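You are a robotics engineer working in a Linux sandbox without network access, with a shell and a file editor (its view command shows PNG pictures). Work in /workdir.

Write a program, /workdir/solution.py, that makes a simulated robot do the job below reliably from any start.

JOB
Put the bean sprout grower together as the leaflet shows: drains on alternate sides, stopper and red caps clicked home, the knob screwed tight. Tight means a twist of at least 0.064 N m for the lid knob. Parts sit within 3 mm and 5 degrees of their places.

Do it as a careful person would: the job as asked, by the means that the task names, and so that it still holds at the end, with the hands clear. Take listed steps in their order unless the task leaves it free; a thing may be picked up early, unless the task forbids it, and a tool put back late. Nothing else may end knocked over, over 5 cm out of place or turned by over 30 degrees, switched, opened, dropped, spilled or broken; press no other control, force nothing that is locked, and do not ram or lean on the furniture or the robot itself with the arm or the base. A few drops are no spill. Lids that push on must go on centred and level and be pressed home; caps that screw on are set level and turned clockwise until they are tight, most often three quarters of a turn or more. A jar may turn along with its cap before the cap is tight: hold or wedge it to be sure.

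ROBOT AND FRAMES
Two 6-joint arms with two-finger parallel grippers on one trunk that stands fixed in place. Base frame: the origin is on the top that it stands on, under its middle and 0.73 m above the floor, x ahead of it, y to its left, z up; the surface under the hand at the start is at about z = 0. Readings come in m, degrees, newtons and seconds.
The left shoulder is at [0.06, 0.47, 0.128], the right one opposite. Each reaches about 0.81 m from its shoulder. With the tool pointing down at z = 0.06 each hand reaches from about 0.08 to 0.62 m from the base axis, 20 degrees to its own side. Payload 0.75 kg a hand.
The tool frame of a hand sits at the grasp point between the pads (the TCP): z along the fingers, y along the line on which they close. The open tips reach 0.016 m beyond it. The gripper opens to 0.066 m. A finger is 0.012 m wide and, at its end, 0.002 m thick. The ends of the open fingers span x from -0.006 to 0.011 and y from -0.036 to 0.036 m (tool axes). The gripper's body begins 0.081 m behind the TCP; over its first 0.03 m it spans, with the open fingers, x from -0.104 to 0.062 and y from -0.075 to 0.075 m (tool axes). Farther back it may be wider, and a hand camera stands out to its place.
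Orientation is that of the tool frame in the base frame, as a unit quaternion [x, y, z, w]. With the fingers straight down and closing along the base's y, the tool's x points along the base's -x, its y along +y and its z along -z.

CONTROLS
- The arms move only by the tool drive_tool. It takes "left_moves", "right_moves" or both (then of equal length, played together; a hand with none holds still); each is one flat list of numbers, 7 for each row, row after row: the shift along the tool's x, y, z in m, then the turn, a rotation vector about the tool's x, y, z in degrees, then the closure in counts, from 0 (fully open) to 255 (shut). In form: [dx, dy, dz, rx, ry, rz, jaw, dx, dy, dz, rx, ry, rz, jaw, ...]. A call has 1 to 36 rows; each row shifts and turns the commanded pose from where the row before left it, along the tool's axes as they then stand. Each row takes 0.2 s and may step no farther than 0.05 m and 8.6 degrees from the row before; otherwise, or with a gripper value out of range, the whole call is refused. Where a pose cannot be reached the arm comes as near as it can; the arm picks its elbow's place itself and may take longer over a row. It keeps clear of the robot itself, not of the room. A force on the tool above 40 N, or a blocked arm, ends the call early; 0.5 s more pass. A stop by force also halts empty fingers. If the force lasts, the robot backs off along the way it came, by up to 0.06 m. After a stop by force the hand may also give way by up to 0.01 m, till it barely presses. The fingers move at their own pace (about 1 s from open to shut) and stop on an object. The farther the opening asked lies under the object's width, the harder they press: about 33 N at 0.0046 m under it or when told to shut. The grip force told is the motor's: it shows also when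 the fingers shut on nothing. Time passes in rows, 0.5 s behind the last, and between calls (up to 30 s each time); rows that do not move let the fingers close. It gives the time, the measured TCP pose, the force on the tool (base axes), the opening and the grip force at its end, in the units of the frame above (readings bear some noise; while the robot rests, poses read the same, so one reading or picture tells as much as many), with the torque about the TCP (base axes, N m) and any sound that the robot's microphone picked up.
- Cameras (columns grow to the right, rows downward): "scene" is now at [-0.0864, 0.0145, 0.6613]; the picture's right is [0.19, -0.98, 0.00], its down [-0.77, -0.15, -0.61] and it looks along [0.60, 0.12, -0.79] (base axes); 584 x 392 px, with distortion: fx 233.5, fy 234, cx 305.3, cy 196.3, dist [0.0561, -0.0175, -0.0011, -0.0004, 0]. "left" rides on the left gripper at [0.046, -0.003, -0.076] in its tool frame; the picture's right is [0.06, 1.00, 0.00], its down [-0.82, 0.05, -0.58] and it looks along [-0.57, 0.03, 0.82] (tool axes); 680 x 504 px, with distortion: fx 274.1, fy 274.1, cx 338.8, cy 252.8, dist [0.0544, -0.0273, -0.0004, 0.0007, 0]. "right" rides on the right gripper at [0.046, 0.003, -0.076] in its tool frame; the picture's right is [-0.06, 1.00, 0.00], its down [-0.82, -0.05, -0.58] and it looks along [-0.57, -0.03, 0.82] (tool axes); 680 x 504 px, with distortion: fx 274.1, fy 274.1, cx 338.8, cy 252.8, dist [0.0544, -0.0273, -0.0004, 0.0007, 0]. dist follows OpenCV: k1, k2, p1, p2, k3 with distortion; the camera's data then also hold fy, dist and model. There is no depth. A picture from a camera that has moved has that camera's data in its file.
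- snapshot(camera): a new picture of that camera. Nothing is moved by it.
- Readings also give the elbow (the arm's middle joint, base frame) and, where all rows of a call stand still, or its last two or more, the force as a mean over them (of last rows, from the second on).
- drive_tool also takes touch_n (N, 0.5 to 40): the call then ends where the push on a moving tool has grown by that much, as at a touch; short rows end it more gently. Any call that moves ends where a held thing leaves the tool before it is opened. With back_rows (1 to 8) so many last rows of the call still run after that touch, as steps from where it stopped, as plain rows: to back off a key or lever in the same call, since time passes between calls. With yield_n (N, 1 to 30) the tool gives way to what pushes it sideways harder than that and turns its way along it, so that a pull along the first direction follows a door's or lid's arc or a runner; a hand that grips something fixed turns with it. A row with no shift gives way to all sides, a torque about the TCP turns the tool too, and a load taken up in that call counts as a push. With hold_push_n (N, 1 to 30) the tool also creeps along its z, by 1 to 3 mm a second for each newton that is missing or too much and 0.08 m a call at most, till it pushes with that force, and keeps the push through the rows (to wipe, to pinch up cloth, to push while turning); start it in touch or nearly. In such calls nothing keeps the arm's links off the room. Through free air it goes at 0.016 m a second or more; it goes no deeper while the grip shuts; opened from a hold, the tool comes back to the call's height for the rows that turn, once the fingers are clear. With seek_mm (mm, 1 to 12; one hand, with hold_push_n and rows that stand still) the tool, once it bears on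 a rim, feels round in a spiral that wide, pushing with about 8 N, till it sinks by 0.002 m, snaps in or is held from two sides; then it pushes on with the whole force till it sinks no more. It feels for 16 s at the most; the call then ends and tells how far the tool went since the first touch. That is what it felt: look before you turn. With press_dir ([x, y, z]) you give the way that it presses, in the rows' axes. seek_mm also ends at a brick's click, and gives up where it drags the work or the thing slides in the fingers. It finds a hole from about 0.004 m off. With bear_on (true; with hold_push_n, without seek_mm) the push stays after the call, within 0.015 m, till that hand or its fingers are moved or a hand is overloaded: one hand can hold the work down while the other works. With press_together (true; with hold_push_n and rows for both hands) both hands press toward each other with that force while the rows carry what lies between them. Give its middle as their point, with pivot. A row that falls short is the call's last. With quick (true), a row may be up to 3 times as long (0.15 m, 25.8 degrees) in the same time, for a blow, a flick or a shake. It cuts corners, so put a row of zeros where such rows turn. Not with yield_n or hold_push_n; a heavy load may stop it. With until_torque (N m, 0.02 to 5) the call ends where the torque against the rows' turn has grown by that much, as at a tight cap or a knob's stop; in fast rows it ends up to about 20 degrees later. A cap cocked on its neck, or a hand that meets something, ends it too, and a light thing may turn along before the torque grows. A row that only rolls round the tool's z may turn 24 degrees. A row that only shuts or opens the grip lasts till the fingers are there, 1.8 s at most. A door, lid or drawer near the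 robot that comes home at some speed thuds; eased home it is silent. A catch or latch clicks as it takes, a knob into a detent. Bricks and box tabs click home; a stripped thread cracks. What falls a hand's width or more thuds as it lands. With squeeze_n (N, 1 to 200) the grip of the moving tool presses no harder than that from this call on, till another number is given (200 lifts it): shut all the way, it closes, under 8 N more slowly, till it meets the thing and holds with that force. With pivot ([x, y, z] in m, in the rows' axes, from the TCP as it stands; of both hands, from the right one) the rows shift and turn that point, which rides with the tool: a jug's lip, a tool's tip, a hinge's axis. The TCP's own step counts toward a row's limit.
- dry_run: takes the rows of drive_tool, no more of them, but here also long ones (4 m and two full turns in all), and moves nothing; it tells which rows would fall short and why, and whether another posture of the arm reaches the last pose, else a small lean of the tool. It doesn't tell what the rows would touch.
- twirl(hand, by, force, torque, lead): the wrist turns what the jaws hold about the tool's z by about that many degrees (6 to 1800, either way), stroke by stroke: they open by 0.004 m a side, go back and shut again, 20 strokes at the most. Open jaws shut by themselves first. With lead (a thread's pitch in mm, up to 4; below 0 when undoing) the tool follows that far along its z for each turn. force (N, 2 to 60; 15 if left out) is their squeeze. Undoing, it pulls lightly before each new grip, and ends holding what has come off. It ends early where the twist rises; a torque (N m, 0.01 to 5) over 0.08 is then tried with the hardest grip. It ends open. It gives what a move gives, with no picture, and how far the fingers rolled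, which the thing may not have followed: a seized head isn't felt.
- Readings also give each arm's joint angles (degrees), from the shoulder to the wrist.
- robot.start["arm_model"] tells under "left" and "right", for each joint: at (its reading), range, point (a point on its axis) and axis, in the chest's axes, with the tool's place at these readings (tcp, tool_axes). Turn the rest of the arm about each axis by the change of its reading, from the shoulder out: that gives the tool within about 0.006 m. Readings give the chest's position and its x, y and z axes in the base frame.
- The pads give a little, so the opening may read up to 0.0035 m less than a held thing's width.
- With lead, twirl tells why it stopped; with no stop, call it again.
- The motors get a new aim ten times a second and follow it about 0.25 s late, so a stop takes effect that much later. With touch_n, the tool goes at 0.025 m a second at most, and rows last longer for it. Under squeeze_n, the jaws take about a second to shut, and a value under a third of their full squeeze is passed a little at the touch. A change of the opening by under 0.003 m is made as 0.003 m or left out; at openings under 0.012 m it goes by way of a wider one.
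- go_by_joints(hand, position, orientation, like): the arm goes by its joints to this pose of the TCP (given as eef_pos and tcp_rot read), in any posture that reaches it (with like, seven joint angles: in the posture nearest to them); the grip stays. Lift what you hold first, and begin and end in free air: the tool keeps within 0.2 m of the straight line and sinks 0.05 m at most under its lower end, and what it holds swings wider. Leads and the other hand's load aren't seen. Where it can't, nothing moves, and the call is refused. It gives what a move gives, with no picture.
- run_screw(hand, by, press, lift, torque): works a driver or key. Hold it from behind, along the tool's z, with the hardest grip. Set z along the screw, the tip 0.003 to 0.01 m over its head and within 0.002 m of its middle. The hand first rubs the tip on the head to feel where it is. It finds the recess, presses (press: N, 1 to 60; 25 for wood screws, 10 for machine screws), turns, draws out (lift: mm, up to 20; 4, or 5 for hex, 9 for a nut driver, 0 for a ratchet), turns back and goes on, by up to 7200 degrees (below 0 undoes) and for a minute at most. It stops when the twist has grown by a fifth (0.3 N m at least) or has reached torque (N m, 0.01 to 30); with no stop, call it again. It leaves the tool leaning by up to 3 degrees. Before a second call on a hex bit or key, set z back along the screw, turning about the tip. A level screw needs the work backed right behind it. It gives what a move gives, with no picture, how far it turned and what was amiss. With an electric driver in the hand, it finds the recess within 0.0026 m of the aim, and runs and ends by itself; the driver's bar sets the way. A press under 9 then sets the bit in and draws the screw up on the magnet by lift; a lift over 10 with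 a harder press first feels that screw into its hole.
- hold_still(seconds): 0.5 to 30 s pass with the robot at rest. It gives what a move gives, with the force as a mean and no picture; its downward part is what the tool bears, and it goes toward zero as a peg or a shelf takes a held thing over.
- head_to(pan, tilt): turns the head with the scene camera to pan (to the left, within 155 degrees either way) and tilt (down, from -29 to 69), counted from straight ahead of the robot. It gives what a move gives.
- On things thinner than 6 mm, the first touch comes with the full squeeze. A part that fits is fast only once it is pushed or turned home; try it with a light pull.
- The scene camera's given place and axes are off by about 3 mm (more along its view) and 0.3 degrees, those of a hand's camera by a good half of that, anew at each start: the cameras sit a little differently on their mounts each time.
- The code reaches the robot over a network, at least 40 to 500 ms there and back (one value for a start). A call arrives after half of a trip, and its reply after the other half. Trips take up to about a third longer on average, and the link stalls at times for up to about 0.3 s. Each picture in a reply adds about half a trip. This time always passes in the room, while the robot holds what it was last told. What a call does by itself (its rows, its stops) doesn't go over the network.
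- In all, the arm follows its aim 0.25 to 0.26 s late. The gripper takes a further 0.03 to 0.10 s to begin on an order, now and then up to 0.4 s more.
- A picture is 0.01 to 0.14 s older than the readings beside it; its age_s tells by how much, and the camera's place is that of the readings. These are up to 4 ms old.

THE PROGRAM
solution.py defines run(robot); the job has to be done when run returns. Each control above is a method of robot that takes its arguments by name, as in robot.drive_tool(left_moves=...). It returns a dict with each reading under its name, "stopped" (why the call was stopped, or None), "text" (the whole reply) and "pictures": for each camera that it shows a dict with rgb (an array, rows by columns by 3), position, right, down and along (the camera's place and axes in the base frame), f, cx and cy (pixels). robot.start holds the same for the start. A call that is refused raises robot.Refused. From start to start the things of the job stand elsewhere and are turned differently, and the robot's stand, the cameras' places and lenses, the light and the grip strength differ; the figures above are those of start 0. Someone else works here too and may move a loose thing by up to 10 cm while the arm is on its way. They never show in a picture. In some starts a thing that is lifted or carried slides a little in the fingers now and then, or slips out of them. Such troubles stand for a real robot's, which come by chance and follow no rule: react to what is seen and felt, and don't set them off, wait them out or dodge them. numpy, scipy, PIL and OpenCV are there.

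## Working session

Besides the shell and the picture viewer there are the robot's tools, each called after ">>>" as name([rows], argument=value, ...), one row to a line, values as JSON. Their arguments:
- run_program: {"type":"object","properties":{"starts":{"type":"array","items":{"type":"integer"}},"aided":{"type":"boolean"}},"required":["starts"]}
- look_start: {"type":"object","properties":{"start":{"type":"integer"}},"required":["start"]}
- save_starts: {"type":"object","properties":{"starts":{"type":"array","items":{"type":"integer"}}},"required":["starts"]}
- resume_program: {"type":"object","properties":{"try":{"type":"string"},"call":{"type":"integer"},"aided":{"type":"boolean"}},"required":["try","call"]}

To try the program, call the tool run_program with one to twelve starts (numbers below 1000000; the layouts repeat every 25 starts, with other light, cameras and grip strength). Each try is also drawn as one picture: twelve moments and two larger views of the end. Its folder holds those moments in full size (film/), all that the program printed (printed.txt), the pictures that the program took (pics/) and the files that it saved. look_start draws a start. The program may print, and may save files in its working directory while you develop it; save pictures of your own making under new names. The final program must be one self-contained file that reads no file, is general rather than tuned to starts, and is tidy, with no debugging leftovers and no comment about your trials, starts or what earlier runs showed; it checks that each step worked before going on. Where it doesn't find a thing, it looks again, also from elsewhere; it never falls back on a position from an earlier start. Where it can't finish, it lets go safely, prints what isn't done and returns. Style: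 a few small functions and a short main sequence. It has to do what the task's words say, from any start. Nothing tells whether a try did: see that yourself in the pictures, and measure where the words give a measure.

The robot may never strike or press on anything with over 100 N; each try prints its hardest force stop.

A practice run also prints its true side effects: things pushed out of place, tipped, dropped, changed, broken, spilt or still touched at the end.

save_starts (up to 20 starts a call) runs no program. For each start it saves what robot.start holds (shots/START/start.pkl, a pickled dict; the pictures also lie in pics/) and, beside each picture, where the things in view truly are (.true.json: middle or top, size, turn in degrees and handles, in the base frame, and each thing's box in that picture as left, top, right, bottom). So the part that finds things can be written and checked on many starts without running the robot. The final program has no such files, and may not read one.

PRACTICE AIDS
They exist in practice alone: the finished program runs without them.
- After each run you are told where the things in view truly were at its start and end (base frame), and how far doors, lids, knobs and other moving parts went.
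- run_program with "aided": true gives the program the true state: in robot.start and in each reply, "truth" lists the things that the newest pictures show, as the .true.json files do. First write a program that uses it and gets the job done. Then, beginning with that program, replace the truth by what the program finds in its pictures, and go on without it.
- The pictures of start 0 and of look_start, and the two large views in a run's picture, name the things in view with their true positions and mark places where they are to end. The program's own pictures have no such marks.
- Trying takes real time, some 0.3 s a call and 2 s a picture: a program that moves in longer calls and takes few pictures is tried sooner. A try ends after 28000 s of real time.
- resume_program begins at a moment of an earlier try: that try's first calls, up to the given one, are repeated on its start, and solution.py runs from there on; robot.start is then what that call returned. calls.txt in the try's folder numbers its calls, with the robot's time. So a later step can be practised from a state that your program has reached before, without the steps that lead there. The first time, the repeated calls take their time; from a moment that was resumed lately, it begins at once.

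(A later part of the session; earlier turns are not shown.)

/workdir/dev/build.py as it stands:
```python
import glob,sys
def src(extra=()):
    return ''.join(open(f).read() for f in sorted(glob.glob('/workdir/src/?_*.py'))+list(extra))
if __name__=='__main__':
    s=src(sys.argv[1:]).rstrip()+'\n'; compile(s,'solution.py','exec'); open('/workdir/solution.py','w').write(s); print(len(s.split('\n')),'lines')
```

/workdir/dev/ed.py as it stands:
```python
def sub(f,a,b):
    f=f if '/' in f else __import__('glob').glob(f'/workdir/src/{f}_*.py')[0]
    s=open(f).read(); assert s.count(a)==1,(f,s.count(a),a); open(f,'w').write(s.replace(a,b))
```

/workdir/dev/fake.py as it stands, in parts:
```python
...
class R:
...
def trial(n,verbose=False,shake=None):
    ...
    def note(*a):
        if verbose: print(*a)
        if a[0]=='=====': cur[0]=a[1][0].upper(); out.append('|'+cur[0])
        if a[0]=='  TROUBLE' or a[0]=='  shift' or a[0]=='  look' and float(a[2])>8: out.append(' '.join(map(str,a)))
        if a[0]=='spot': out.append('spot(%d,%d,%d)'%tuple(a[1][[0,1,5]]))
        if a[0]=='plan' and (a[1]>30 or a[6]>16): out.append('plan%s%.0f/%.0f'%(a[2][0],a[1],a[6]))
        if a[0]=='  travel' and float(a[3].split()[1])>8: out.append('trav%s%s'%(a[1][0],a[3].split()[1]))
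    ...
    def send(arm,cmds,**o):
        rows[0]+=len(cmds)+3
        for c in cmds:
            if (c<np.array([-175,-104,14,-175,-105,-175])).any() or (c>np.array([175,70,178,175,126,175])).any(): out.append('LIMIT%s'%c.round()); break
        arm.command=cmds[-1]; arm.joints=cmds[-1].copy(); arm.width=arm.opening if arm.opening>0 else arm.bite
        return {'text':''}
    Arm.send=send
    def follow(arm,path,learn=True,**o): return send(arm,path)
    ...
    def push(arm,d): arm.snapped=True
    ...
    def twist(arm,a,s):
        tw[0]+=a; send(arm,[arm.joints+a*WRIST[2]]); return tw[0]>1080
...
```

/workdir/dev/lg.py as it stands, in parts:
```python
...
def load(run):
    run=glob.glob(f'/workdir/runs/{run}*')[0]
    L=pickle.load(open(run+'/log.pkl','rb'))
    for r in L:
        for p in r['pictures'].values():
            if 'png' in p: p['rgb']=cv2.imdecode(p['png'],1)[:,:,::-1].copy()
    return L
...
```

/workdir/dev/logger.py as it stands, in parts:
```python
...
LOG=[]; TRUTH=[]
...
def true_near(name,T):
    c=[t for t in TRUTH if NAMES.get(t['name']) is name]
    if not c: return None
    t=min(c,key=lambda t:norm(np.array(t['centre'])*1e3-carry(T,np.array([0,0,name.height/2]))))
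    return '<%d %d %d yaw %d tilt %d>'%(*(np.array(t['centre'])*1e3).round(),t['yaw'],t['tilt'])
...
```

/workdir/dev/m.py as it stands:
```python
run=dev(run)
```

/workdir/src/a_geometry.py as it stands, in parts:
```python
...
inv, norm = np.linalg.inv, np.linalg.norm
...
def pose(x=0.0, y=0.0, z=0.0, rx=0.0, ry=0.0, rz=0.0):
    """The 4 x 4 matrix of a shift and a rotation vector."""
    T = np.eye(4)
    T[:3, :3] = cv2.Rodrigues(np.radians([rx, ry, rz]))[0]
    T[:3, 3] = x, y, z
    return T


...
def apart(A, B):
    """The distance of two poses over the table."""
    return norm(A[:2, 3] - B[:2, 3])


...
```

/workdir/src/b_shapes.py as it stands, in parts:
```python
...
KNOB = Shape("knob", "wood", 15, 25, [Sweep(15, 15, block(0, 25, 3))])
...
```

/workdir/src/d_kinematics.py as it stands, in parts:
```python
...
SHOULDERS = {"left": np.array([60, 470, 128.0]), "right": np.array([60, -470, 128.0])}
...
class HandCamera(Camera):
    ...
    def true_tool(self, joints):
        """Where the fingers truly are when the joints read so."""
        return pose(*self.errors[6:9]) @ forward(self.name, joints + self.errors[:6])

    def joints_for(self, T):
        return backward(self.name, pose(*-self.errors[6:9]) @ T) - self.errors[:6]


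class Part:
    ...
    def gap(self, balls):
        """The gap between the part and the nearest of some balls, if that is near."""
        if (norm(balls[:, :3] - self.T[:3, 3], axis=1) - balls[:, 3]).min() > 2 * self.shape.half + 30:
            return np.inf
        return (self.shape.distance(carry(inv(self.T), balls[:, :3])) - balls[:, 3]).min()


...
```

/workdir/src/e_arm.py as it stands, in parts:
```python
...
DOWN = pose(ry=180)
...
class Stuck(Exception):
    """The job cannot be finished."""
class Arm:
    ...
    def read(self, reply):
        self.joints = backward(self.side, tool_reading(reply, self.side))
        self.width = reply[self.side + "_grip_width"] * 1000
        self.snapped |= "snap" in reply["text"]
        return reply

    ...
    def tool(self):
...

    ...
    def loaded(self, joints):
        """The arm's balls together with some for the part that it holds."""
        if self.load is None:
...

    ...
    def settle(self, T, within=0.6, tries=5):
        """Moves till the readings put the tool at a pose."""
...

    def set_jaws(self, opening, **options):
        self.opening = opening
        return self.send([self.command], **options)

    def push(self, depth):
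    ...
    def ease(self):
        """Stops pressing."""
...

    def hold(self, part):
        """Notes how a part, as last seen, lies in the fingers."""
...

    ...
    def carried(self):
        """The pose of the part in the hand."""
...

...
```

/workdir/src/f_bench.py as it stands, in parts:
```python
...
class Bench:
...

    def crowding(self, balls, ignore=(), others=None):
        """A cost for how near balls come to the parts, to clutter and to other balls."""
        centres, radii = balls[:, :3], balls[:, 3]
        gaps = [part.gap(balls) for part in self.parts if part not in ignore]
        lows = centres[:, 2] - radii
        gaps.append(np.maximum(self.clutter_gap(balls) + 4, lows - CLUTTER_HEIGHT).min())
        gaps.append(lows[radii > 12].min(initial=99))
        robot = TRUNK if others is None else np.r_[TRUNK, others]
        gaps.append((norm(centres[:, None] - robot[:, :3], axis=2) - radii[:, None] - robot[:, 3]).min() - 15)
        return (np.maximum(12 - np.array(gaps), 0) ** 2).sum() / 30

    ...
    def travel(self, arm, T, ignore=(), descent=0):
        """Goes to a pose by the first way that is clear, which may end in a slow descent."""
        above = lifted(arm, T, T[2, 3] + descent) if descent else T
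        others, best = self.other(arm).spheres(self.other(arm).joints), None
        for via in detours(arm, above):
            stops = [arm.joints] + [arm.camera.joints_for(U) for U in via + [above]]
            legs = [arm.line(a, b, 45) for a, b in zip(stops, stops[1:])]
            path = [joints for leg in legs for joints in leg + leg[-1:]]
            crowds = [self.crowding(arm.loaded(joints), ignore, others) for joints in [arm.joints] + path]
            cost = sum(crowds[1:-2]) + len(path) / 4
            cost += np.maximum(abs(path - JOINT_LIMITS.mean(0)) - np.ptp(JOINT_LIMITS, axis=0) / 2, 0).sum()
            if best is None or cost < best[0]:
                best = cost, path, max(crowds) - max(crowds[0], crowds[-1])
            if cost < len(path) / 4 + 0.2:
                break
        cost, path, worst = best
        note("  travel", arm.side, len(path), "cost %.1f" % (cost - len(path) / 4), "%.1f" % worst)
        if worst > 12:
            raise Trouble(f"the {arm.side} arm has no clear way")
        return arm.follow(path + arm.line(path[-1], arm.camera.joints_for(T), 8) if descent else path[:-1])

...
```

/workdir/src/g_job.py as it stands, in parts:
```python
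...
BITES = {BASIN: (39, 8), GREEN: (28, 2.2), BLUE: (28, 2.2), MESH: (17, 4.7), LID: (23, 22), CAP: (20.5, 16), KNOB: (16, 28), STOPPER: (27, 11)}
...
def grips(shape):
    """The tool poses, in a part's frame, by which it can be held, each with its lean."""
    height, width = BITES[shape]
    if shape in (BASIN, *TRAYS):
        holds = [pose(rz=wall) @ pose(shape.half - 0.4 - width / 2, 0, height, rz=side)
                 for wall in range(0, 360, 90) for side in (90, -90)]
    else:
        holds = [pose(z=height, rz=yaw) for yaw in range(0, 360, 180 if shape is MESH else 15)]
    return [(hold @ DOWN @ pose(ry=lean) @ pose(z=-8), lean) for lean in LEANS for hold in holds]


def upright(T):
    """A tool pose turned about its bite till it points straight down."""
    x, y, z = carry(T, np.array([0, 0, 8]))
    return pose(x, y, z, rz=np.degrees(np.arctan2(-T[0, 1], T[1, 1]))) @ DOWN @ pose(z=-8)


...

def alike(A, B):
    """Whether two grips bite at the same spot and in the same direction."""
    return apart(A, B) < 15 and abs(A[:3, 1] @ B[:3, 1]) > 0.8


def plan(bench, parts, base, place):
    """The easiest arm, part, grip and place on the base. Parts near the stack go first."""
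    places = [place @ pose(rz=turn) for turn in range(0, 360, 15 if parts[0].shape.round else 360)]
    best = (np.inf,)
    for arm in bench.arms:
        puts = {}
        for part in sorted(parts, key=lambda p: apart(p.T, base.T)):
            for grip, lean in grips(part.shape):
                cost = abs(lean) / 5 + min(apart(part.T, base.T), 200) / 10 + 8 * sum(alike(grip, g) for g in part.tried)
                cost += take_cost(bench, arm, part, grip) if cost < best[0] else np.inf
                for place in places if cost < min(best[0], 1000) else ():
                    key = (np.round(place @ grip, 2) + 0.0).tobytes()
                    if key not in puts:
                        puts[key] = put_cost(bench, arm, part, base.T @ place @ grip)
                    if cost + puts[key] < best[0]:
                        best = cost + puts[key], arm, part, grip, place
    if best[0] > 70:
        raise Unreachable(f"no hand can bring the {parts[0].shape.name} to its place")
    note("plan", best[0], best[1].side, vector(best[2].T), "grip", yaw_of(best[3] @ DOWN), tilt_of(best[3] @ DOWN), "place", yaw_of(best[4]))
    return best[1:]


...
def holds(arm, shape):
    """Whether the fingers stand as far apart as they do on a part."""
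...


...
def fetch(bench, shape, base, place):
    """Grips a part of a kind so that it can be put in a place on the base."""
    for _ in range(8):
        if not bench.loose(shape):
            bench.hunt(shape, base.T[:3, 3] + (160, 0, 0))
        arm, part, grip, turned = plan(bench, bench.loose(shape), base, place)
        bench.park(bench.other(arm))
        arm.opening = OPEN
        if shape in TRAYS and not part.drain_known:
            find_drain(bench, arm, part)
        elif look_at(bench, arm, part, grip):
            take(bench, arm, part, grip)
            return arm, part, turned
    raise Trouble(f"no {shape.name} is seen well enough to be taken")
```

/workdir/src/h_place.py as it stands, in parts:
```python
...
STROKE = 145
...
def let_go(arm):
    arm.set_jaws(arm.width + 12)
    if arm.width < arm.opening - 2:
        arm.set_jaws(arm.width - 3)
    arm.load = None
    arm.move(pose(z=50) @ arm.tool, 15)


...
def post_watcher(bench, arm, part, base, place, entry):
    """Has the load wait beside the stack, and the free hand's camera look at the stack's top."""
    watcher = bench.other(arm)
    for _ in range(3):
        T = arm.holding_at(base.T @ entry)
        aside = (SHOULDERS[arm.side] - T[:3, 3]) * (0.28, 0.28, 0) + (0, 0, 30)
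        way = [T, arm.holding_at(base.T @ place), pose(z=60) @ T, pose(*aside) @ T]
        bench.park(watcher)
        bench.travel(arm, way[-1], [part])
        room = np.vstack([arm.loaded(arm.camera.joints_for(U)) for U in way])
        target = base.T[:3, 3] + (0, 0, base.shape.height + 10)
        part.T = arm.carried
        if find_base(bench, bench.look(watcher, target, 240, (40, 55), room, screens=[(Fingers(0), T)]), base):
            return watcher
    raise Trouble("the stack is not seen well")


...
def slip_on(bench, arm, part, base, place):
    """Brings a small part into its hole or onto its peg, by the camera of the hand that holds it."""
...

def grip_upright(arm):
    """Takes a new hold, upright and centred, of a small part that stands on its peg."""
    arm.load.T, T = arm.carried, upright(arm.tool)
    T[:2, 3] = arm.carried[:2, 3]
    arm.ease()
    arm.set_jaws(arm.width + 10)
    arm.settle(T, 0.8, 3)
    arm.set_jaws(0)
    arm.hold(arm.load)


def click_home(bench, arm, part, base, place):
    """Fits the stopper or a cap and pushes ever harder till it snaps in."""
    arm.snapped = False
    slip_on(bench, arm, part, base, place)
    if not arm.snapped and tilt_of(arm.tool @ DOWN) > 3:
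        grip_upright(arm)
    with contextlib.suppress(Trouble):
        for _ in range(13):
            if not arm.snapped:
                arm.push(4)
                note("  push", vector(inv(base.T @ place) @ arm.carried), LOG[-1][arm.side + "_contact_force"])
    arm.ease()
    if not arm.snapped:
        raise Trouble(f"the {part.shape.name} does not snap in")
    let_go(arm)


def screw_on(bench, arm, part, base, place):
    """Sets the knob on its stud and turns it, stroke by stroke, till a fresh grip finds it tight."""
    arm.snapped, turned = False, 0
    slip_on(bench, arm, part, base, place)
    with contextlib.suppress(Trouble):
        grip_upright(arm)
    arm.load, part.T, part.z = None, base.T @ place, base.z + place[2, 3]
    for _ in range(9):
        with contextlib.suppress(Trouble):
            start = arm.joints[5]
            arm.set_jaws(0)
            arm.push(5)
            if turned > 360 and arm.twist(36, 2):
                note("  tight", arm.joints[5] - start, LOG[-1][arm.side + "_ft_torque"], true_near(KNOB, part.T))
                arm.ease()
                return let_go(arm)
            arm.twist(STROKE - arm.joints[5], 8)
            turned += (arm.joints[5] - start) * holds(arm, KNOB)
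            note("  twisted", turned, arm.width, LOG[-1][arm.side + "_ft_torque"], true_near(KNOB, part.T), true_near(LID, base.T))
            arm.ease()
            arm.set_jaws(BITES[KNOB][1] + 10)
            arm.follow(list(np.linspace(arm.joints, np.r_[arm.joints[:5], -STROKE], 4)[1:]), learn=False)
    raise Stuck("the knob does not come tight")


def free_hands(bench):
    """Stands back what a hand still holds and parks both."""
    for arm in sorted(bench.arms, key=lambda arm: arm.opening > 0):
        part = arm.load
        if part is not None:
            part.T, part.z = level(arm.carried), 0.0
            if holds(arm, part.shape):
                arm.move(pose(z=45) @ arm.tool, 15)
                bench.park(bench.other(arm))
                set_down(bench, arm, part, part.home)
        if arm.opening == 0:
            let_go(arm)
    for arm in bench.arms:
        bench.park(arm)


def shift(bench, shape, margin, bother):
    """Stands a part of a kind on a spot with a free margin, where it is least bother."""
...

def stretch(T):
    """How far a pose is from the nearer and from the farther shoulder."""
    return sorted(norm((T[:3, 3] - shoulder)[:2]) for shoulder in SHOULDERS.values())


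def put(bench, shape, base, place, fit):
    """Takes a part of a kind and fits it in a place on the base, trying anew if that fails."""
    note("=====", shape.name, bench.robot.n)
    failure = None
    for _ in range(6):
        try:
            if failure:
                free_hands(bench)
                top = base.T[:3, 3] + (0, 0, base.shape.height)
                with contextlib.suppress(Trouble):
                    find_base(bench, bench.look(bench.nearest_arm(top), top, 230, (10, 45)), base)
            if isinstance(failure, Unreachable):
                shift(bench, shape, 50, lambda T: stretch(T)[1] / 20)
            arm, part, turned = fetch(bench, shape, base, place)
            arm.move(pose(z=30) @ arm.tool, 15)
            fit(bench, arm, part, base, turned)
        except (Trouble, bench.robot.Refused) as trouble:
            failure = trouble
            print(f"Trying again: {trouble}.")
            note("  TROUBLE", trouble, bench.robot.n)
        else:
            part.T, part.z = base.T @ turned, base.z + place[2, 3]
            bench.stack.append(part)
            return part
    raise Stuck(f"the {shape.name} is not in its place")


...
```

View /workdir/pics/a.png

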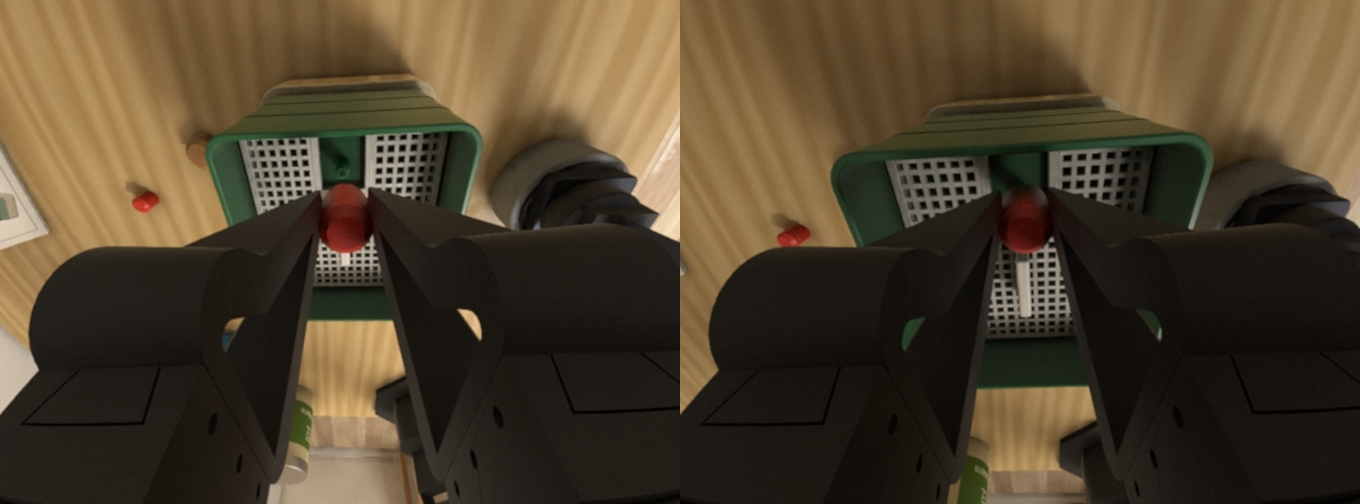

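```bash
cd /workdir/dev; python3 - <<'E'
from ed import sub
sub('e','''    def set_jaws(self, opening, **options):
        self.opening = opening
        return self.send([self.command], **options)
''','''    def set_jaws(self, opening):
        """Opens or shuts the fingers, and waits till they are there or press on something."""
        self.opening = opening
        for _ in range(3):
            if self.send([self.command])[self.side + "_finger_force"] > 15 > opening or abs(self.width - opening) < 2.5:
                return
''')
sub('h','''    arm.set_jaws(arm.width + 12)
    if arm.width < arm.opening - 2:
        arm.set_jaws(arm.width - 3)
''','''    """Opens the fingers a little, less if one meets a wall, and lifts the hand."""
    held = arm.width
    arm.set_jaws(held + 12)
    if arm.width < held + 9.5:
        arm.set_jaws(held + 7)
''')
sub('h','''    arm.load.T, T = arm.carried, upright(arm.tool)
    T[:2, 3] = arm.carried[:2, 3]
''','''    arm.load.T, T = arm.carried, upright(arm.tool)
    T[:3, 3] = arm.carried[:3, 3] + (0, 0, BITES[arm.load.shape][0] + TIP - lower)
''')
sub('h','def grip_upright(arm):','def grip_upright(arm, lower=0):')
sub('h','''    arm.hold(arm.load)
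''','''    arm.hold(arm.load)
    return T
''')
sub('g','LEANS = ','TIP = 8  # how far the bite lies beyond the TCP\nLEANS = ')
sub('g','@ pose(ry=lean) @ pose(z=-8), lean)','@ pose(ry=lean) @ pose(z=-TIP), lean)')
sub('g','np.array([0, 0, 8]))','np.array([0, 0, TIP]))')
sub('g','@ DOWN @ pose(z=-8)\n','@ DOWN @ pose(z=-TIP)\n')
s=open('../src/h_place.py').read(); a=s.index('def grip_upright('); z=s.index('def click_home(')
s=s[:a]+'''def stance(arm, lower=0):
    """The tool pose, upright and centred, for the small part in the hand."""
    T = upright(arm.tool)
    T[:3, 3] = arm.carried[:3, 3] + (0, 0, BITES[arm.load.shape][0] + TIP - lower)
    return T


def grip_anew(arm, joints):
    """Lets go of a small part that stands on its peg, and grips it again at other joint angles."""
    arm.ease()
    arm.set_jaws(arm.width + 10)
    arm.follow(list(np.linspace(arm.joints, joints, 4)[1:]), learn=False)
    arm.settle(arm.camera.true_tool(joints), 1.2, 3)
    arm.set_jaws(0)


'''+s[z:]
a=s.index('def screw_on('); z=s.index('def free_hands(')
s=s[:a]+'''def screw_on(bench, arm, part, base, place):
    """Sets the knob on its stud and turns it, stroke by stroke, till a fresh grip finds it tight."""
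    arm.snapped, turned = False, 0
    slip_on(bench, arm, part, base, place)
    wound_back = np.r_[arm.camera.joints_for(stance(arm, 2))[:5], -STROKE]
    arm.load, part.T, part.z = None, base.T @ place, base.z + place[2, 3]
    for _ in range(9):
        with contextlib.suppress(Trouble):
            grip_anew(arm, wound_back)
            arm.push(5)
            if turned > 360 and arm.twist(36, 2) and holds(arm, KNOB):
                note("  tight", arm.joints[5] + STROKE, LOG[-1][arm.side + "_ft_torque"], true_near(KNOB, part.T))
                arm.ease()
                return let_go(arm)
            arm.twist(STROKE - arm.joints[5], 8)
            turned += (arm.joints[5] + STROKE) * holds(arm, KNOB)
            note("  twisted", turned, arm.width, arm.tool[:3, 3], true_near(KNOB, part.T))
    raise Stuck("the knob does not come tight")


'''+s[z:]
open('../src/h_place.py','w').write(s)
sub('h','''        grip_upright(arm)
''','''        part.T = arm.carried
        grip_anew(arm, arm.camera.joints_for(stance(arm)))
        arm.hold(part)
''')
sub('h','    arm.set_jaws(arm.width + 10)\n    arm.follow(list','    arm.set_jaws(BITES[shape][1] + 11)\n    arm.follow(list')
sub('h','def grip_anew(arm, joints):','def grip_anew(arm, shape, joints):')
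sub('h','grip_anew(arm, arm.camera','grip_anew(arm, part.shape, arm.camera')
sub('h','grip_anew(arm, wound_back)','grip_anew(arm, KNOB, wound_back)')
sub('h','shift(bench, shape, 50, lambda T: stretch(T)[1] / 20)','shift(bench, shape, 30, lambda T: stretch(T)[1] / 20 + max(170 - (T - base.T)[0, 3], 0) / 5)')
sub('h','''def stretch(T):
    """How far a pose is from the nearer and from the farther shoulder."""
    return sorted(norm((T[:3, 3] - shoulder)[:2]) for shoulder in SHOULDERS.values())


''','')
sub('g','def alike(','''def stretch(T):
    """How far a pose is from the nearer and from the farther shoulder."""
    return sorted(norm((T[:3, 3] - shoulder)[:2]) for shoulder in SHOULDERS.values())


def leisure(part, base):
    """How well a part can wait: those near the stack and small ones that only one hand reaches cannot."""
    return min(apart(part.T, base.T), 200) / 10 - part.shape.round * np.clip(stretch(part.T)[1] - 600, 0, 90) / 12


def alike(''')
sub('g','''place on the base. Parts near the stack go first."""''','''place on the base."""''')
sub('g','sorted(parts, key=lambda p: apart(p.T, base.T))','sorted(parts, key=lambda part: leisure(part, base))')
sub('g','abs(lean) / 5 + min(apart(part.T, base.T), 200) / 10 + 8 *','abs(lean) / 5 + leisure(part, base) + 8 *')
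sub('f','def crowding(self, balls, ignore=(), others=None):','def crowding(self, balls, ignore=(), others=None, berth=0):')
sub('f','''to clutter and to other balls."""''','''to clutter and to other balls; the stack gets a berth."""''')
sub('f','[part.gap(balls) for part in self.parts if part not in ignore]','[part.gap(balls) - berth * (part in self.stack) for part in self.parts if part not in ignore]')
sub('f','self.crowding(arm.loaded(joints), ignore, others) for','self.crowding(arm.loaded(joints), ignore, others, 8) for')
E
sed -i "s/return {'text':''}/return {'text':'','left_finger_force':30,'right_finger_force':30}/" fake.py
export OMP_NUM_THREADS=1; (python3 fake.py 0 1 2 3 4 5 6 7 8 9 10 11 12 > f1.txt 2>&1 &  python3 fake.py 13 14 15 16 17 18 19 20 21 22 23 24 > f2.txt 2>&1; wait); cat f1.txt f2.txt | sed 's/ |/|/g; s/ see[a-z][0-9]*//g; s/  */ /g' | cut -c1-230
```

```text
0 spot(200,-18,-89)|S|G|M|C|G|M|C|G|M|C|B|C|L|K planr21/30 rows 2106 cpu 10s
1 spot(200,-24,-89)|S planl22/20|G|M|C|G|M|C|G|M|C|B|C|L|K rows 2161 cpu 11s
2 spot(200,-18,-89)|S|G|M|C|G|M|C|G|M|C|B travl10.5|C|L|K rows 2101 cpu 9s
3 spot(200,-24,-89)|S|G|M|C|G|M|C|G|M|C|B|C|L|K rows 2141 cpu 12s
4 spot(200,-18,-89)|S|G|M|C|G|M|C|G|M|C|B|C|L|K rows 2189 cpu 12s
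5 spot(180,6,-89)|S|G|M|C|G|M|C|G|M planr33/5|C|B|C|L|K travr29.2 rows 2218 cpu 11s
6 spot(200,-18,-89)|S|G|M|C|G|M|C|G|M planr34/0|C|B|C|L|K rows 2147 cpu 11s
7 spot(200,-48,-89)|S|G|M|C|G|M|C|G|M planr48/15|C|B|C|L|K rows 2180 cpu 12s
8 spot(200,12,-92)|S planl21/20|G|M|C|G|M|C|G|M|C|B|C|L|K rows 2199 cpu 13s
9 spot(200,-12,-89)|S|G|M|C|G|M|C|G|M planr31/0|C|B|C|L|K planr21/20 rows 2155 cpu 9s
10 spot(190,-24,-102)|S planl21/20|G|M|C|G|M|C|G|M planr33/0|C|B|C|L|K rows 2295 cpu 9s
11 spot(200,-12,-89)|S|G|M|C|G|M|C|G|M|C|B|C|L|K rows 2265 cpu 13s
12 spot(200,-18,-89)|S|G|M|C|G|M|C|G|M|C|B travl10.5|C|L|K rows 2192 cpu 13s
13 spot(200,-18,-87)|S|G|M|C|G|M|C|G|M planr33/0|C|B|C|L|K rows 2104 cpu 13s
14 spot(200,-18,-89)|S|G|M|C|G|M|C|G|M|C|B|C|L|K rows 2127 cpu 11s
15 spot(200,-18,-89)|S|G|M|C|G|M|C|G|M planr26/30|C|B|C|L|K planr22/20 rows 2117 cpu 11s
16 spot(200,-18,-89)|S|G|M|C|G|M|C|G|M planr26/30|C|B|C|L|K rows 2240 cpu 12s
17 spot(200,-18,-89) shift green tray [ 85. -180. 0. 0. 0. -90.] 8.845017646908524 spot(200,-18,-89)|S planl18/20|G|M|C|G|M|C|G|M planr33/0|C|B travl10.5|C|L|K rows 2300 cpu 14s
18 spot(200,-18,-89) shift mesh [ 70. -165. 0. 0. 0. -90.] 7.9645915210828395 spot(200,-18,-89)|S|G|M|C|G|M|C|G|M|C|B|C|L|K rows 2188 cpu 11s
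19 spot(200,-36,-89)|S planl19/20|G|M|C|G|M|C|G|M|C|B|C|L|K rows 2235 cpu 9s
20 spot(200,-18,-89)|S|G|M|C|G|M|C|G|M planr27/30|C|B|C|L|K rows 2264 cpu 10s
21 spot(200,-12,-84)|S|G|M|C|G|M|C|G|M planr34/0|C|B|C|L|K planr22/20 rows 2161 cpu 9s
22 spot(200,-18,-89)|S|G|M|C|G|M|C|G|M planr35/5|C|B travl10.7|C|L|K rows 2091 cpu 12s
23 spot(200,-18,-89)|S|G|M|C|G|M|C|G|M planr33/0|C|B travl10.5|C|L|K rows 2144 cpu 10s
24 spot(200,-18,-89) shift mesh [ 70. -165. 0. 0. 0. -90.] 7.4935416440659575 spot(200,-18,-89)|S|G|M|C|G|M|C|G|M|C|B|C|L|K planr22/20 rows 2259 cpu 12s
```

```bash
cd /workdir/dev; python3 fake.py 5 -v | awk '/=====/{c++} c==13' | grep -E "travel|plan"; python3 build.py logger.py m.py
```

```text
plan 21.621750945451588 right [ 413. -325.    0.    0.    0.  -73.] grip 165.0 4.999999999999992 place 180.0
  travel left 9 cost 0.0 0.0
  travel right 9 cost 0.0 0.0
  travel right 11 cost 0.0 0.0
  travel left 21 cost 0.0 0.0
  travel right 7 cost 0.0 0.0
  travel left 21 cost 0.0 0.0
1691 lines
```

>>> run_program(starts=[249,232,233,230,201,203,209,211,212,215], aided=true)

```text
start 249: the program ran to its end; ended at 719 s after 442 calls; force stops 0; side effects: none; picture: runs/025_start249/film.png
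truly, at the start (base frame, m): drip basin middle [0.3, -0.006, 0.028], turned -94.0 degrees; sprouting tray middle [0.252, 0.166, 0.022], turned -77.0 degrees; seed mesh middle [0.126, -0.087, 0.012], turned -107.0 degrees; sprouting tray middle [0.254, 0.341, 0.022], turned -96.0 degrees; seed mesh middle [0.185, -0.289, 0.012], turned -69.0 degrees; sprouting tray middle [0.414, 0.188, 0.022], turned -91.0 degrees; seed mesh middle [0.356, -0.162, 0.012], turned -81.0 degrees; watering tray middle [0.417, 0.37, 0.022], turned -93.0 degrees; grower lid middle [0.484, -0.326, 0.018], turned -106.0 degrees; basin stopper middle [0.476, 0.063, 0.017], turned -72.0 degrees; siphon cap middle [0.423, 0.061, 0.012], turned -71.0 degrees; siphon cap middle [0.398, 0.022, 0.012], turned -97.0 degrees; siphon cap middle [0.406, -0.053, 0.012], turned -78.0 degrees; siphon cap middle [0.468, -0.107, 0.012], turned -108.0 degrees; lid knob middle [0.472, 0.005, 0.013], turned -93.0 degrees; sprout grower leaflet middle [0.619, 0.055, 0.133], turned -93.0 degrees
truly, at the end (base frame, m): drip basin middle [0.21, -0.013, 0.028], turned -88.0 degrees; sprouting tray middle [0.21, -0.012, 0.071], turned -88.0 degrees; sprouting tray middle [0.21, -0.012, 0.147], turned -89.0 degrees; sprouting tray middle [0.21, -0.012, 0.109], turned 91.0 degrees; watering tray middle [0.21, -0.012, 0.185], turned 90.0 degrees; grower lid middle [0.21, -0.011, 0.219], turned -90.0 degrees; lid knob middle [0.21, -0.011, 0.238], turned -108.0 degrees; mung bean tin middle [0.342, 0.51, 0.067], turned -90.0 degrees; rinsing jug middle [0.351, -0.51, 0.06], turned -90.0 degrees
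The grower is put together.

start 232: the program ran to its end; ended at 745 s after 426 calls; force stops 0; side effects: none; picture: runs/025_start232/film.png
truly, at the start (base frame, m): drip basin middle [0.246, -0.066, 0.028], turned -91.0 degrees; sprouting tray middle [0.173, 0.113, 0.022], turned -103.0 degrees; seed mesh middle [0.239, -0.219, 0.012], turned -81.0 degrees; sprouting tray middle [0.23, 0.298, 0.022], turned -80.0 degrees; seed mesh middle [0.214, -0.397, 0.012], turned -66.0 degrees; sprouting tray middle [0.446, 0.126, 0.022], turned -89.0 degrees; seed mesh middle [0.422, -0.242, 0.012], turned -88.0 degrees; watering tray middle [0.458, 0.304, 0.022], turned -99.0 degrees; grower lid middle [0.407, -0.384, 0.018], turned -91.0 degrees; basin stopper middle [0.497, -0.032, 0.017], turned -84.0 degrees; siphon cap middle [0.44, 0.001, 0.012], turned -77.0 degrees; siphon cap middle [0.449, -0.051, 0.012], turned -119.0 degrees; siphon cap middle [0.413, -0.044, 0.012], turned -91.0 degrees; siphon cap middle [0.462, -0.096, 0.012], turned -85.0 degrees; lid knob middle [0.352, -0.053, 0.013], turned -66.0 degrees; mung bean tin middle [0.342, 0.46, 0.067], turned -90.0 degrees
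truly, at the end (base frame, m): drip basin middle [0.195, -0.039, 0.028], turned -93.0 degrees; sprouting tray middle [0.195, -0.038, 0.071], turned -93.0 degrees; sprouting tray middle [0.196, -0.038, 0.109], turned 87.0 degrees; sprouting tray middle [0.196, -0.037, 0.147], turned -93.0 degrees; watering tray middle [0.196, -0.037, 0.185], turned 87.0 degrees; grower lid middle [0.196, -0.036, 0.219], turned -93.0 degrees; lid knob middle [0.196, -0.036, 0.238], turned 95.0 degrees; mung bean tin middle [0.342, 0.46, 0.067], turned -90.0 degrees; rinsing jug middle [0.351, -0.56, 0.06], turned -90.0 degrees
The basin stays where it is: the basin is not in the fingers.
Trying again: the stopper is not in the fingers.
The grower is put together.

start 233: the program ran to its end; ended at 795 s after 455 calls; force stops 0; side effects: none; picture: runs/025_start233/film.png
truly, at the start (base frame, m): drip basin middle [0.257, 0.02, 0.028], turned -92.0 degrees; sprouting tray middle [0.229, 0.175, 0.022], turned -84.0 degrees; seed mesh middle [0.206, -0.157, 0.012], turned -62.0 degrees; sprouting tray middle [0.261, 0.354, 0.022], turned -95.0 degrees; seed mesh middle [0.216, -0.323, 0.012], turned -72.0 degrees; sprouting tray middle [0.437, 0.178, 0.022], turned -95.0 degrees; seed mesh middle [0.385, -0.148, 0.012], turned -94.0 degrees; watering tray middle [0.465, 0.352, 0.022], turned -110.0 degrees; grower lid middle [0.433, -0.333, 0.018], turned -90.0 degrees; basin stopper middle [0.509, 0.004, 0.017], turned -99.0 degrees; siphon cap middle [0.342, 0.131, 0.012], turned -73.0 degrees; siphon cap middle [0.365, -0.059, 0.012], turned -91.0 degrees; siphon cap middle [0.445, 0.044, 0.012], turned -81.0 degrees; siphon cap middle [0.482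, -0.094, 0.012], turned -84.0 degrees; lid knob middle [0.359, -0.005, 0.013], turned -85.0 degrees; sprout grower leaflet middle [0.649, -0.099, 0.133], turned -92.0 degrees
truly, at the end (base frame, m): drip basin middle [0.215, 0.018, 0.028], turned -90.0 degrees; sprouting tray middle [0.215, 0.018, 0.071], turned -90.0 degrees; sprouting tray middle [0.215, 0.019, 0.109], turned 90.0 degrees; sprouting tray middle [0.215, 0.019, 0.147], turned -90.0 degrees; watering tray middle [0.216, 0.019, 0.185], turned 90.0 degrees; grower lid middle [0.433, -0.333, 0.018], turned -90.0 degrees; siphon cap middle [0.489, -0.093, 0.009], turned -119.0 degrees; lid knob middle [0.359, -0.005, 0.013], turned -85.0 degrees; mung bean tin middle [0.342, 0.51, 0.067], turned -90.0 degrees; rinsing jug middle [0.351, -0.51, 0.06], turned -90.0 degrees
Trying again: the cap does not snap in.
Trying again: the cap is not to be seen.
Trying again: the cap is not to be seen.
Trying again: no hand can bring the cap to its place.
Trying again: no hand can bring the cap to its place.
Trying again: no hand can bring the cap to its place.
Trying again: no hand can bring the cap to its place.
Trying again: no hand can bring the cap to its place.
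Giving up: the cap is not in its place. Not fitted: 1 x lid, 1 x cap, 1 x knob.

start 230: the program ran to its end; ended at 742 s after 438 calls; force stops 0; side effects: none; picture: runs/025_start230/film.png
truly, at the start (base frame, m): drip basin middle [0.29, 0.005, 0.028], turned -92.0 degrees; sprouting tray middle [0.232, 0.164, 0.022], turned -79.0 degrees; seed mesh middle [0.251, -0.153, 0.012], turned -108.0 degrees; sprouting tray middle [0.263, 0.347, 0.022], turned -94.0 degrees; seed mesh middle [0.169, -0.314, 0.012], turned -87.0 degrees; sprouting tray middle [0.43, 0.186, 0.022], turned -87.0 degrees; seed mesh middle [0.452, -0.168, 0.012], turned -86.0 degrees; watering tray middle [0.484, 0.344, 0.022], turned -77.0 degrees; grower lid middle [0.413, -0.325, 0.018], turned -73.0 degrees; basin stopper middle [0.457, 0.059, 0.017], turned -103.0 degrees; siphon cap middle [0.405, 0.068, 0.012], turned -94.0 degrees; siphon cap middle [0.405, 0.012, 0.012], turned -79.0 degrees; siphon cap middle [0.347, -0.152, 0.012], turned -93.0 degrees; siphon cap middle [0.396, -0.029, 0.012], turned -73.0 degrees; lid knob middle [0.469, -0.013, 0.013], turned -93.0 degrees; sprout grower leaflet middle [0.685, -0.086, 0.133], turned -87.0 degrees
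truly, at the end (base frame, m): drip basin middle [0.206, 0.004, 0.028], turned -92.0 degrees; sprouting tray middle [0.206, 0.003, 0.071], turned -92.0 degrees; sprouting tray middle [0.206, 0.004, 0.109], turned 88.0 degrees; sprouting tray middle [0.205, 0.004, 0.147], turned -92.0 degrees; watering tray middle [0.205, 0.003, 0.185], turned 88.0 degrees; grower lid middle [0.205, 0.003, 0.219], turned -92.0 degrees; lid knob middle [0.205, 0.003, 0.238], turned -34.0 degrees; mung bean tin middle [0.342, 0.51, 0.067], turned -90.0 degrees; rinsing jug middle [0.351, -0.51, 0.06], turned -90.0 degrees
Trying again: the right arm has not got there.
The grower is put together.

start 201: the program ran to its end; ended at 686 s after 409 calls; force stops 0; side effects: none; picture: runs/025_start201/film.png
truly, at the start (base frame, m): drip basin middle [0.267, -0.052, 0.028], turned -69.0 degrees; sprouting tray middle [0.268, 0.129, 0.022], turned -91.0 degrees; seed mesh middle [0.251, -0.219, 0.012], turned -85.0 degrees; sprouting tray middle [0.191, 0.279, 0.022], turned -100.0 degrees; seed mesh middle [0.204, -0.358, 0.012], turned -94.0 degrees; sprouting tray middle [0.411, 0.124, 0.022], turned -88.0 degrees; seed mesh middle [0.417, -0.23, 0.012], turned -71.0 degrees; watering tray middle [0.389, 0.296, 0.022], turned -93.0 degrees; grower lid middle [0.448, -0.406, 0.018], turned -92.0 degrees; basin stopper middle [0.477, 0.001, 0.017], turned -67.0 degrees; siphon cap middle [0.421, 0.029, 0.012], turned -68.0 degrees; siphon cap middle [0.426, -0.016, 0.012], turned -89.0 degrees; siphon cap middle [0.386, -0.077, 0.012], turned -75.0 degrees; siphon cap middle [0.471, -0.096, 0.012], turned -79.0 degrees; lid knob middle [0.474, -0.053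, 0.013], turned -93.0 degrees; mung bean tin middle [0.342, 0.46, 0.067], turned -90.0 degrees
truly, at the end (base frame, m): drip basin middle [0.209, -0.026, 0.028], turned -92.0 degrees; sprouting tray middle [0.209, -0.026, 0.071], turned -93.0 degrees; sprouting tray middle [0.209, -0.026, 0.109], turned 87.0 degrees; sprouting tray middle [0.209, -0.026, 0.147], turned -94.0 degrees; watering tray middle [0.209, -0.026, 0.185], turned 85.0 degrees; grower lid middle [0.21, -0.026, 0.219], turned -95.0 degrees; lid knob middle [0.21, -0.026, 0.238], turned -67.0 degrees; mung bean tin middle [0.342, 0.46, 0.067], turned -90.0 degrees; rinsing jug middle [0.351, -0.56, 0.06], turned -90.0 degrees
The grower is put together.

start 203: the program ran to its end; ended at 737 s after 432 calls; force stops 0; side effects: none; picture: runs/025_start203/film.png
truly, at the start (base frame, m): drip basin middle [0.242, -0.061, 0.028], turned -102.0 degrees; sprouting tray middle [0.217, 0.129, 0.022], turned -94.0 degrees; seed mesh middle [0.22, -0.231, 0.012], turned -88.0 degrees; sprouting tray middle [0.161, 0.293, 0.022], turned -82.0 degrees; seed mesh middle [0.073, -0.245, 0.012], turned -90.0 degrees; sprouting tray middle [0.398, 0.135, 0.022], turned -88.0 degrees; seed mesh middle [0.373, -0.224, 0.012], turned -96.0 degrees; watering tray middle [0.332, 0.305, 0.022], turned -84.0 degrees; grower lid middle [0.367, -0.391, 0.018], turned -123.0 degrees; basin stopper middle [0.424, 0.015, 0.017], turned -69.0 degrees; siphon cap middle [0.378, 0.033, 0.012], turned -74.0 degrees; siphon cap middle [0.358, -0.036, 0.012], turned -100.0 degrees; siphon cap middle [0.351, -0.092, 0.012], turned -71.0 degrees; siphon cap middle [0.443, -0.129, 0.012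], turned -92.0 degrees; lid knob middle [0.44, -0.047, 0.013], turned -51.0 degrees; rinsing jug middle [0.301, -0.56, 0.06], turned -90.0 degrees
truly, at the end (base frame, m): drip basin middle [0.207, -0.029, 0.028], turned -93.0 degrees; sprouting tray middle [0.207, -0.029, 0.071], turned -93.0 degrees; sprouting tray middle [0.208, -0.029, 0.147], turned -93.0 degrees; sprouting tray middle [0.208, -0.029, 0.109], turned 87.0 degrees; watering tray middle [0.209, -0.028, 0.185], turned 87.0 degrees; grower lid middle [0.209, -0.028, 0.219], turned -92.0 degrees; lid knob middle [0.209, -0.028, 0.238], turned 22.0 degrees; mung bean tin middle [0.292, 0.46, 0.067], turned -90.0 degrees; rinsing jug middle [0.301, -0.56, 0.06], turned -90.0 degrees
The grower is put together.

start 209: the program ran to its end; ended at 845 s after 455 calls; force stops 0; side effects: none; picture: runs/025_start209/film.png
truly, at the start (base frame, m): drip basin middle [0.268, 0.002, 0.028], turned -77.0 degrees; sprouting tray middle [0.21, 0.176, 0.022], turned -94.0 degrees; seed mesh middle [0.233, -0.155, 0.012], turned -89.0 degrees; sprouting tray middle [0.256, 0.356, 0.022], turned -84.0 degrees; seed mesh middle [0.213, -0.323, 0.012], turned -60.0 degrees; sprouting tray middle [0.449, 0.154, 0.022], turned -94.0 degrees; seed mesh middle [0.44, -0.17, 0.012], turned -94.0 degrees; watering tray middle [0.443, 0.304, 0.022], turned -94.0 degrees; grower lid middle [0.493, -0.317, 0.018], turned -90.0 degrees; basin stopper middle [0.464, 0.042, 0.017], turned -90.0 degrees; siphon cap middle [0.332, 0.15, 0.012], turned -65.0 degrees; siphon cap middle [0.452, -0.01, 0.012], turned -107.0 degrees; siphon cap middle [0.423, 0.046, 0.012], turned -75.0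 degrees; siphon cap middle [0.413, -0.047, 0.012], turned -72.0 degrees; lid knob middle [0.5, -0.01, 0.013], turned -93.0 degrees; sprout grower leaflet middle [0.631, 0.077, 0.133], turned -90.0 degrees
truly, at the end (base frame, m): drip basin middle [0.207, -0.008, 0.028], turned -88.0 degrees; sprouting tray middle [0.207, -0.009, 0.071], turned -88.0 degrees; sprouting tray middle [0.206, -0.01, 0.147], turned -89.0 degrees; sprouting tray middle [0.206, -0.009, 0.109], turned 91.0 degrees; watering tray middle [0.206, -0.01, 0.185], turned 91.0 degrees; grower lid middle [0.206, -0.01, 0.219], turned -89.0 degrees; lid knob middle [0.206, -0.01, 0.238], turned -76.0 degrees; mung bean tin middle [0.342, 0.51, 0.067], turned -90.0 degrees; rinsing jug middle [0.351, -0.51, 0.06], turned -90.0 degrees
The grower is put together.

start 211: the program ran to its end; ended at 731 s after 442 calls; force stops 0; side effects: none; picture: runs/025_start211/film.png
truly, at the start (base frame, m): drip basin middle [0.244, -0.008, 0.028], turned -91.0 degrees; sprouting tray middle [0.19, 0.155, 0.022], turned -102.0 degrees; seed mesh middle [0.231, -0.169, 0.012], turned -113.0 degrees; sprouting tray middle [0.239, 0.348, 0.022], turned -67.0 degrees; seed mesh middle [0.222, -0.35, 0.012], turned -103.0 degrees; sprouting tray middle [0.397, 0.181, 0.022], turned -91.0 degrees; seed mesh middle [0.394, -0.152, 0.012], turned -93.0 degrees; watering tray middle [0.509, 0.332, 0.022], turned -90.0 degrees; grower lid middle [0.406, -0.323, 0.018], turned -85.0 degrees; basin stopper middle [0.448, 0.051, 0.017], turned -91.0 degrees; siphon cap middle [0.459, -0.014, 0.012], turned -68.0 degrees; siphon cap middle [0.339, -0.053, 0.012], turned -82.0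 degrees; siphon cap middle [0.382, -0.055, 0.012], turned -77.0 degrees; siphon cap middle [0.46, -0.064, 0.012], turned -73.0 degrees; lid knob middle [0.357, 0.046, 0.013], turned -121.0 degrees; sprout grower leaflet middle [0.649, -0.059, 0.133], turned -81.0 degrees
truly, at the end (base frame, m): drip basin middle [0.204, -0.009, 0.028], turned -89.0 degrees; sprouting tray middle [0.204, -0.009, 0.071], turned -90.0 degrees; sprouting tray middle [0.204, -0.01, 0.109], turned 90.0 degrees; sprouting tray middle [0.204, -0.01, 0.147], turned -90.0 degrees; watering tray middle [0.204, -0.01, 0.185], turned 90.0 degrees; grower lid middle [0.204, -0.011, 0.219], turned -90.0 degrees; lid knob middle [0.204, -0.011, 0.238], turned -162.0 degrees; mung bean tin middle [0.342, 0.51, 0.067], turned -90.0 degrees; rinsing jug middle [0.351, -0.51, 0.06], turned -90.0 degrees
The grower is put together.

start 212: the program ran to its end; ended at 737 s after 424 calls; force stops 0; side effects: none; picture: runs/025_start212/film.png
truly, at the start (base frame, m): drip basin middle [0.268, -0.001, 0.028], turned -83.0 degrees; sprouting tray middle [0.242, 0.175, 0.022], turned -93.0 degrees; seed mesh middle [0.263, -0.163, 0.012], turned -80.0 degrees; sprouting tray middle [0.251, 0.353, 0.022], turned -78.0 degrees; seed mesh middle [0.258, -0.325, 0.012], turned -60.0 degrees; sprouting tray middle [0.43, 0.17, 0.022], turned -97.0 degrees; seed mesh middle [0.449, -0.153, 0.012], turned -97.0 degrees; watering tray middle [0.425, 0.364, 0.022], turned -93.0 degrees; grower lid middle [0.482, -0.325, 0.018], turned -103.0 degrees; basin stopper middle [0.515, 0.056, 0.017], turned -76.0 degrees; siphon cap middle [0.462, 0.036, 0.012], turned -91.0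 degrees; siphon cap middle [0.37, 0.03, 0.012], turned -103.0 degrees; siphon cap middle [0.412, -0.057, 0.012], turned -72.0 degrees; siphon cap middle [0.42, -0.003, 0.012], turned -69.0 degrees; lid knob middle [0.498, -0.026, 0.013], turned -82.0 degrees; sprout grower leaflet middle [0.659, 0.116, 0.133], turned -86.0 degrees
truly, at the end (base frame, m): drip basin middle [0.203, -0.015, 0.028], turned -89.0 degrees; sprouting tray middle [0.203, -0.015, 0.071], turned -90.0 degrees; sprouting tray middle [0.203, -0.015, 0.109], turned 90.0 degrees; sprouting tray middle [0.203, -0.014, 0.147], turned -90.0 degrees; watering tray middle [0.203, -0.014, 0.185], turned 90.0 degrees; grower lid middle [0.203, -0.013, 0.219], turned -90.0 degrees; lid knob middle [0.203, -0.013, 0.238], turned 6.0 degrees; mung bean tin middle [0.342, 0.51, 0.067], turned -90.0 degrees; rinsing jug middle [0.351, -0.51, 0.06], turned -90.0 degrees
The grower is put together.

start 215: the program ran to its end; ended at 813 s after 441 calls; force stops 0; side effects: none; picture: runs/025_start215/film.png
truly, at the start (base frame, m): drip basin middle [0.282, 0.009, 0.028], turned -107.0 degrees; sprouting tray middle [0.245, 0.181, 0.022], turned -96.0 degrees; seed mesh middle [0.243, -0.169, 0.012], turned -72.0 degrees; sprouting tray middle [0.248, 0.351, 0.022], turned -97.0 degrees; seed mesh middle [0.237, -0.345, 0.012], turned -63.0 degrees; sprouting tray middle [0.403, 0.181, 0.022], turned -92.0 degrees; seed mesh middle [0.397, -0.158, 0.012], turned -86.0 degrees; watering tray middle [0.467, 0.34, 0.022], turned -87.0 degrees; grower lid middle [0.408, -0.324, 0.018], turned -99.0 degrees; basin stopper middle [0.475, 0.065, 0.017], turned -120.0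 degrees; siphon cap middle [0.419, 0.066, 0.012], turned -99.0 degrees; siphon cap middle [0.399, 0.022, 0.012], turned -95.0 degrees; siphon cap middle [0.419, -0.023, 0.012], turned -108.0 degrees; siphon cap middle [0.447, -0.066, 0.012], turned -112.0 degrees; lid knob middle [0.474, 0.003, 0.013], turned -75.0 degrees; sprout grower leaflet middle [0.628, -0.037, 0.133], turned -93.0 degrees
truly, at the end (base frame, m): drip basin middle [0.203, -0.013, 0.028], turned -88.0 degrees; sprouting tray middle [0.203, -0.013, 0.071], turned -88.0 degrees; sprouting tray middle [0.204, -0.013, 0.109], turned 92.0 degrees; sprouting tray middle [0.204, -0.014, 0.147], turned -88.0 degrees; watering tray middle [0.204, -0.014, 0.185], turned 92.0 degrees; grower lid middle [0.205, -0.015, 0.219], turned -88.0 degrees; lid knob middle [0.205, -0.015, 0.238], turned -4.0 degrees; mung bean tin middle [0.342, 0.51, 0.067], turned -90.0 degrees; rinsing jug middle [0.351, -0.51, 0.06], turned -90.0 degrees
Trying again: the mesh does not sit.
The grower is put together.
```

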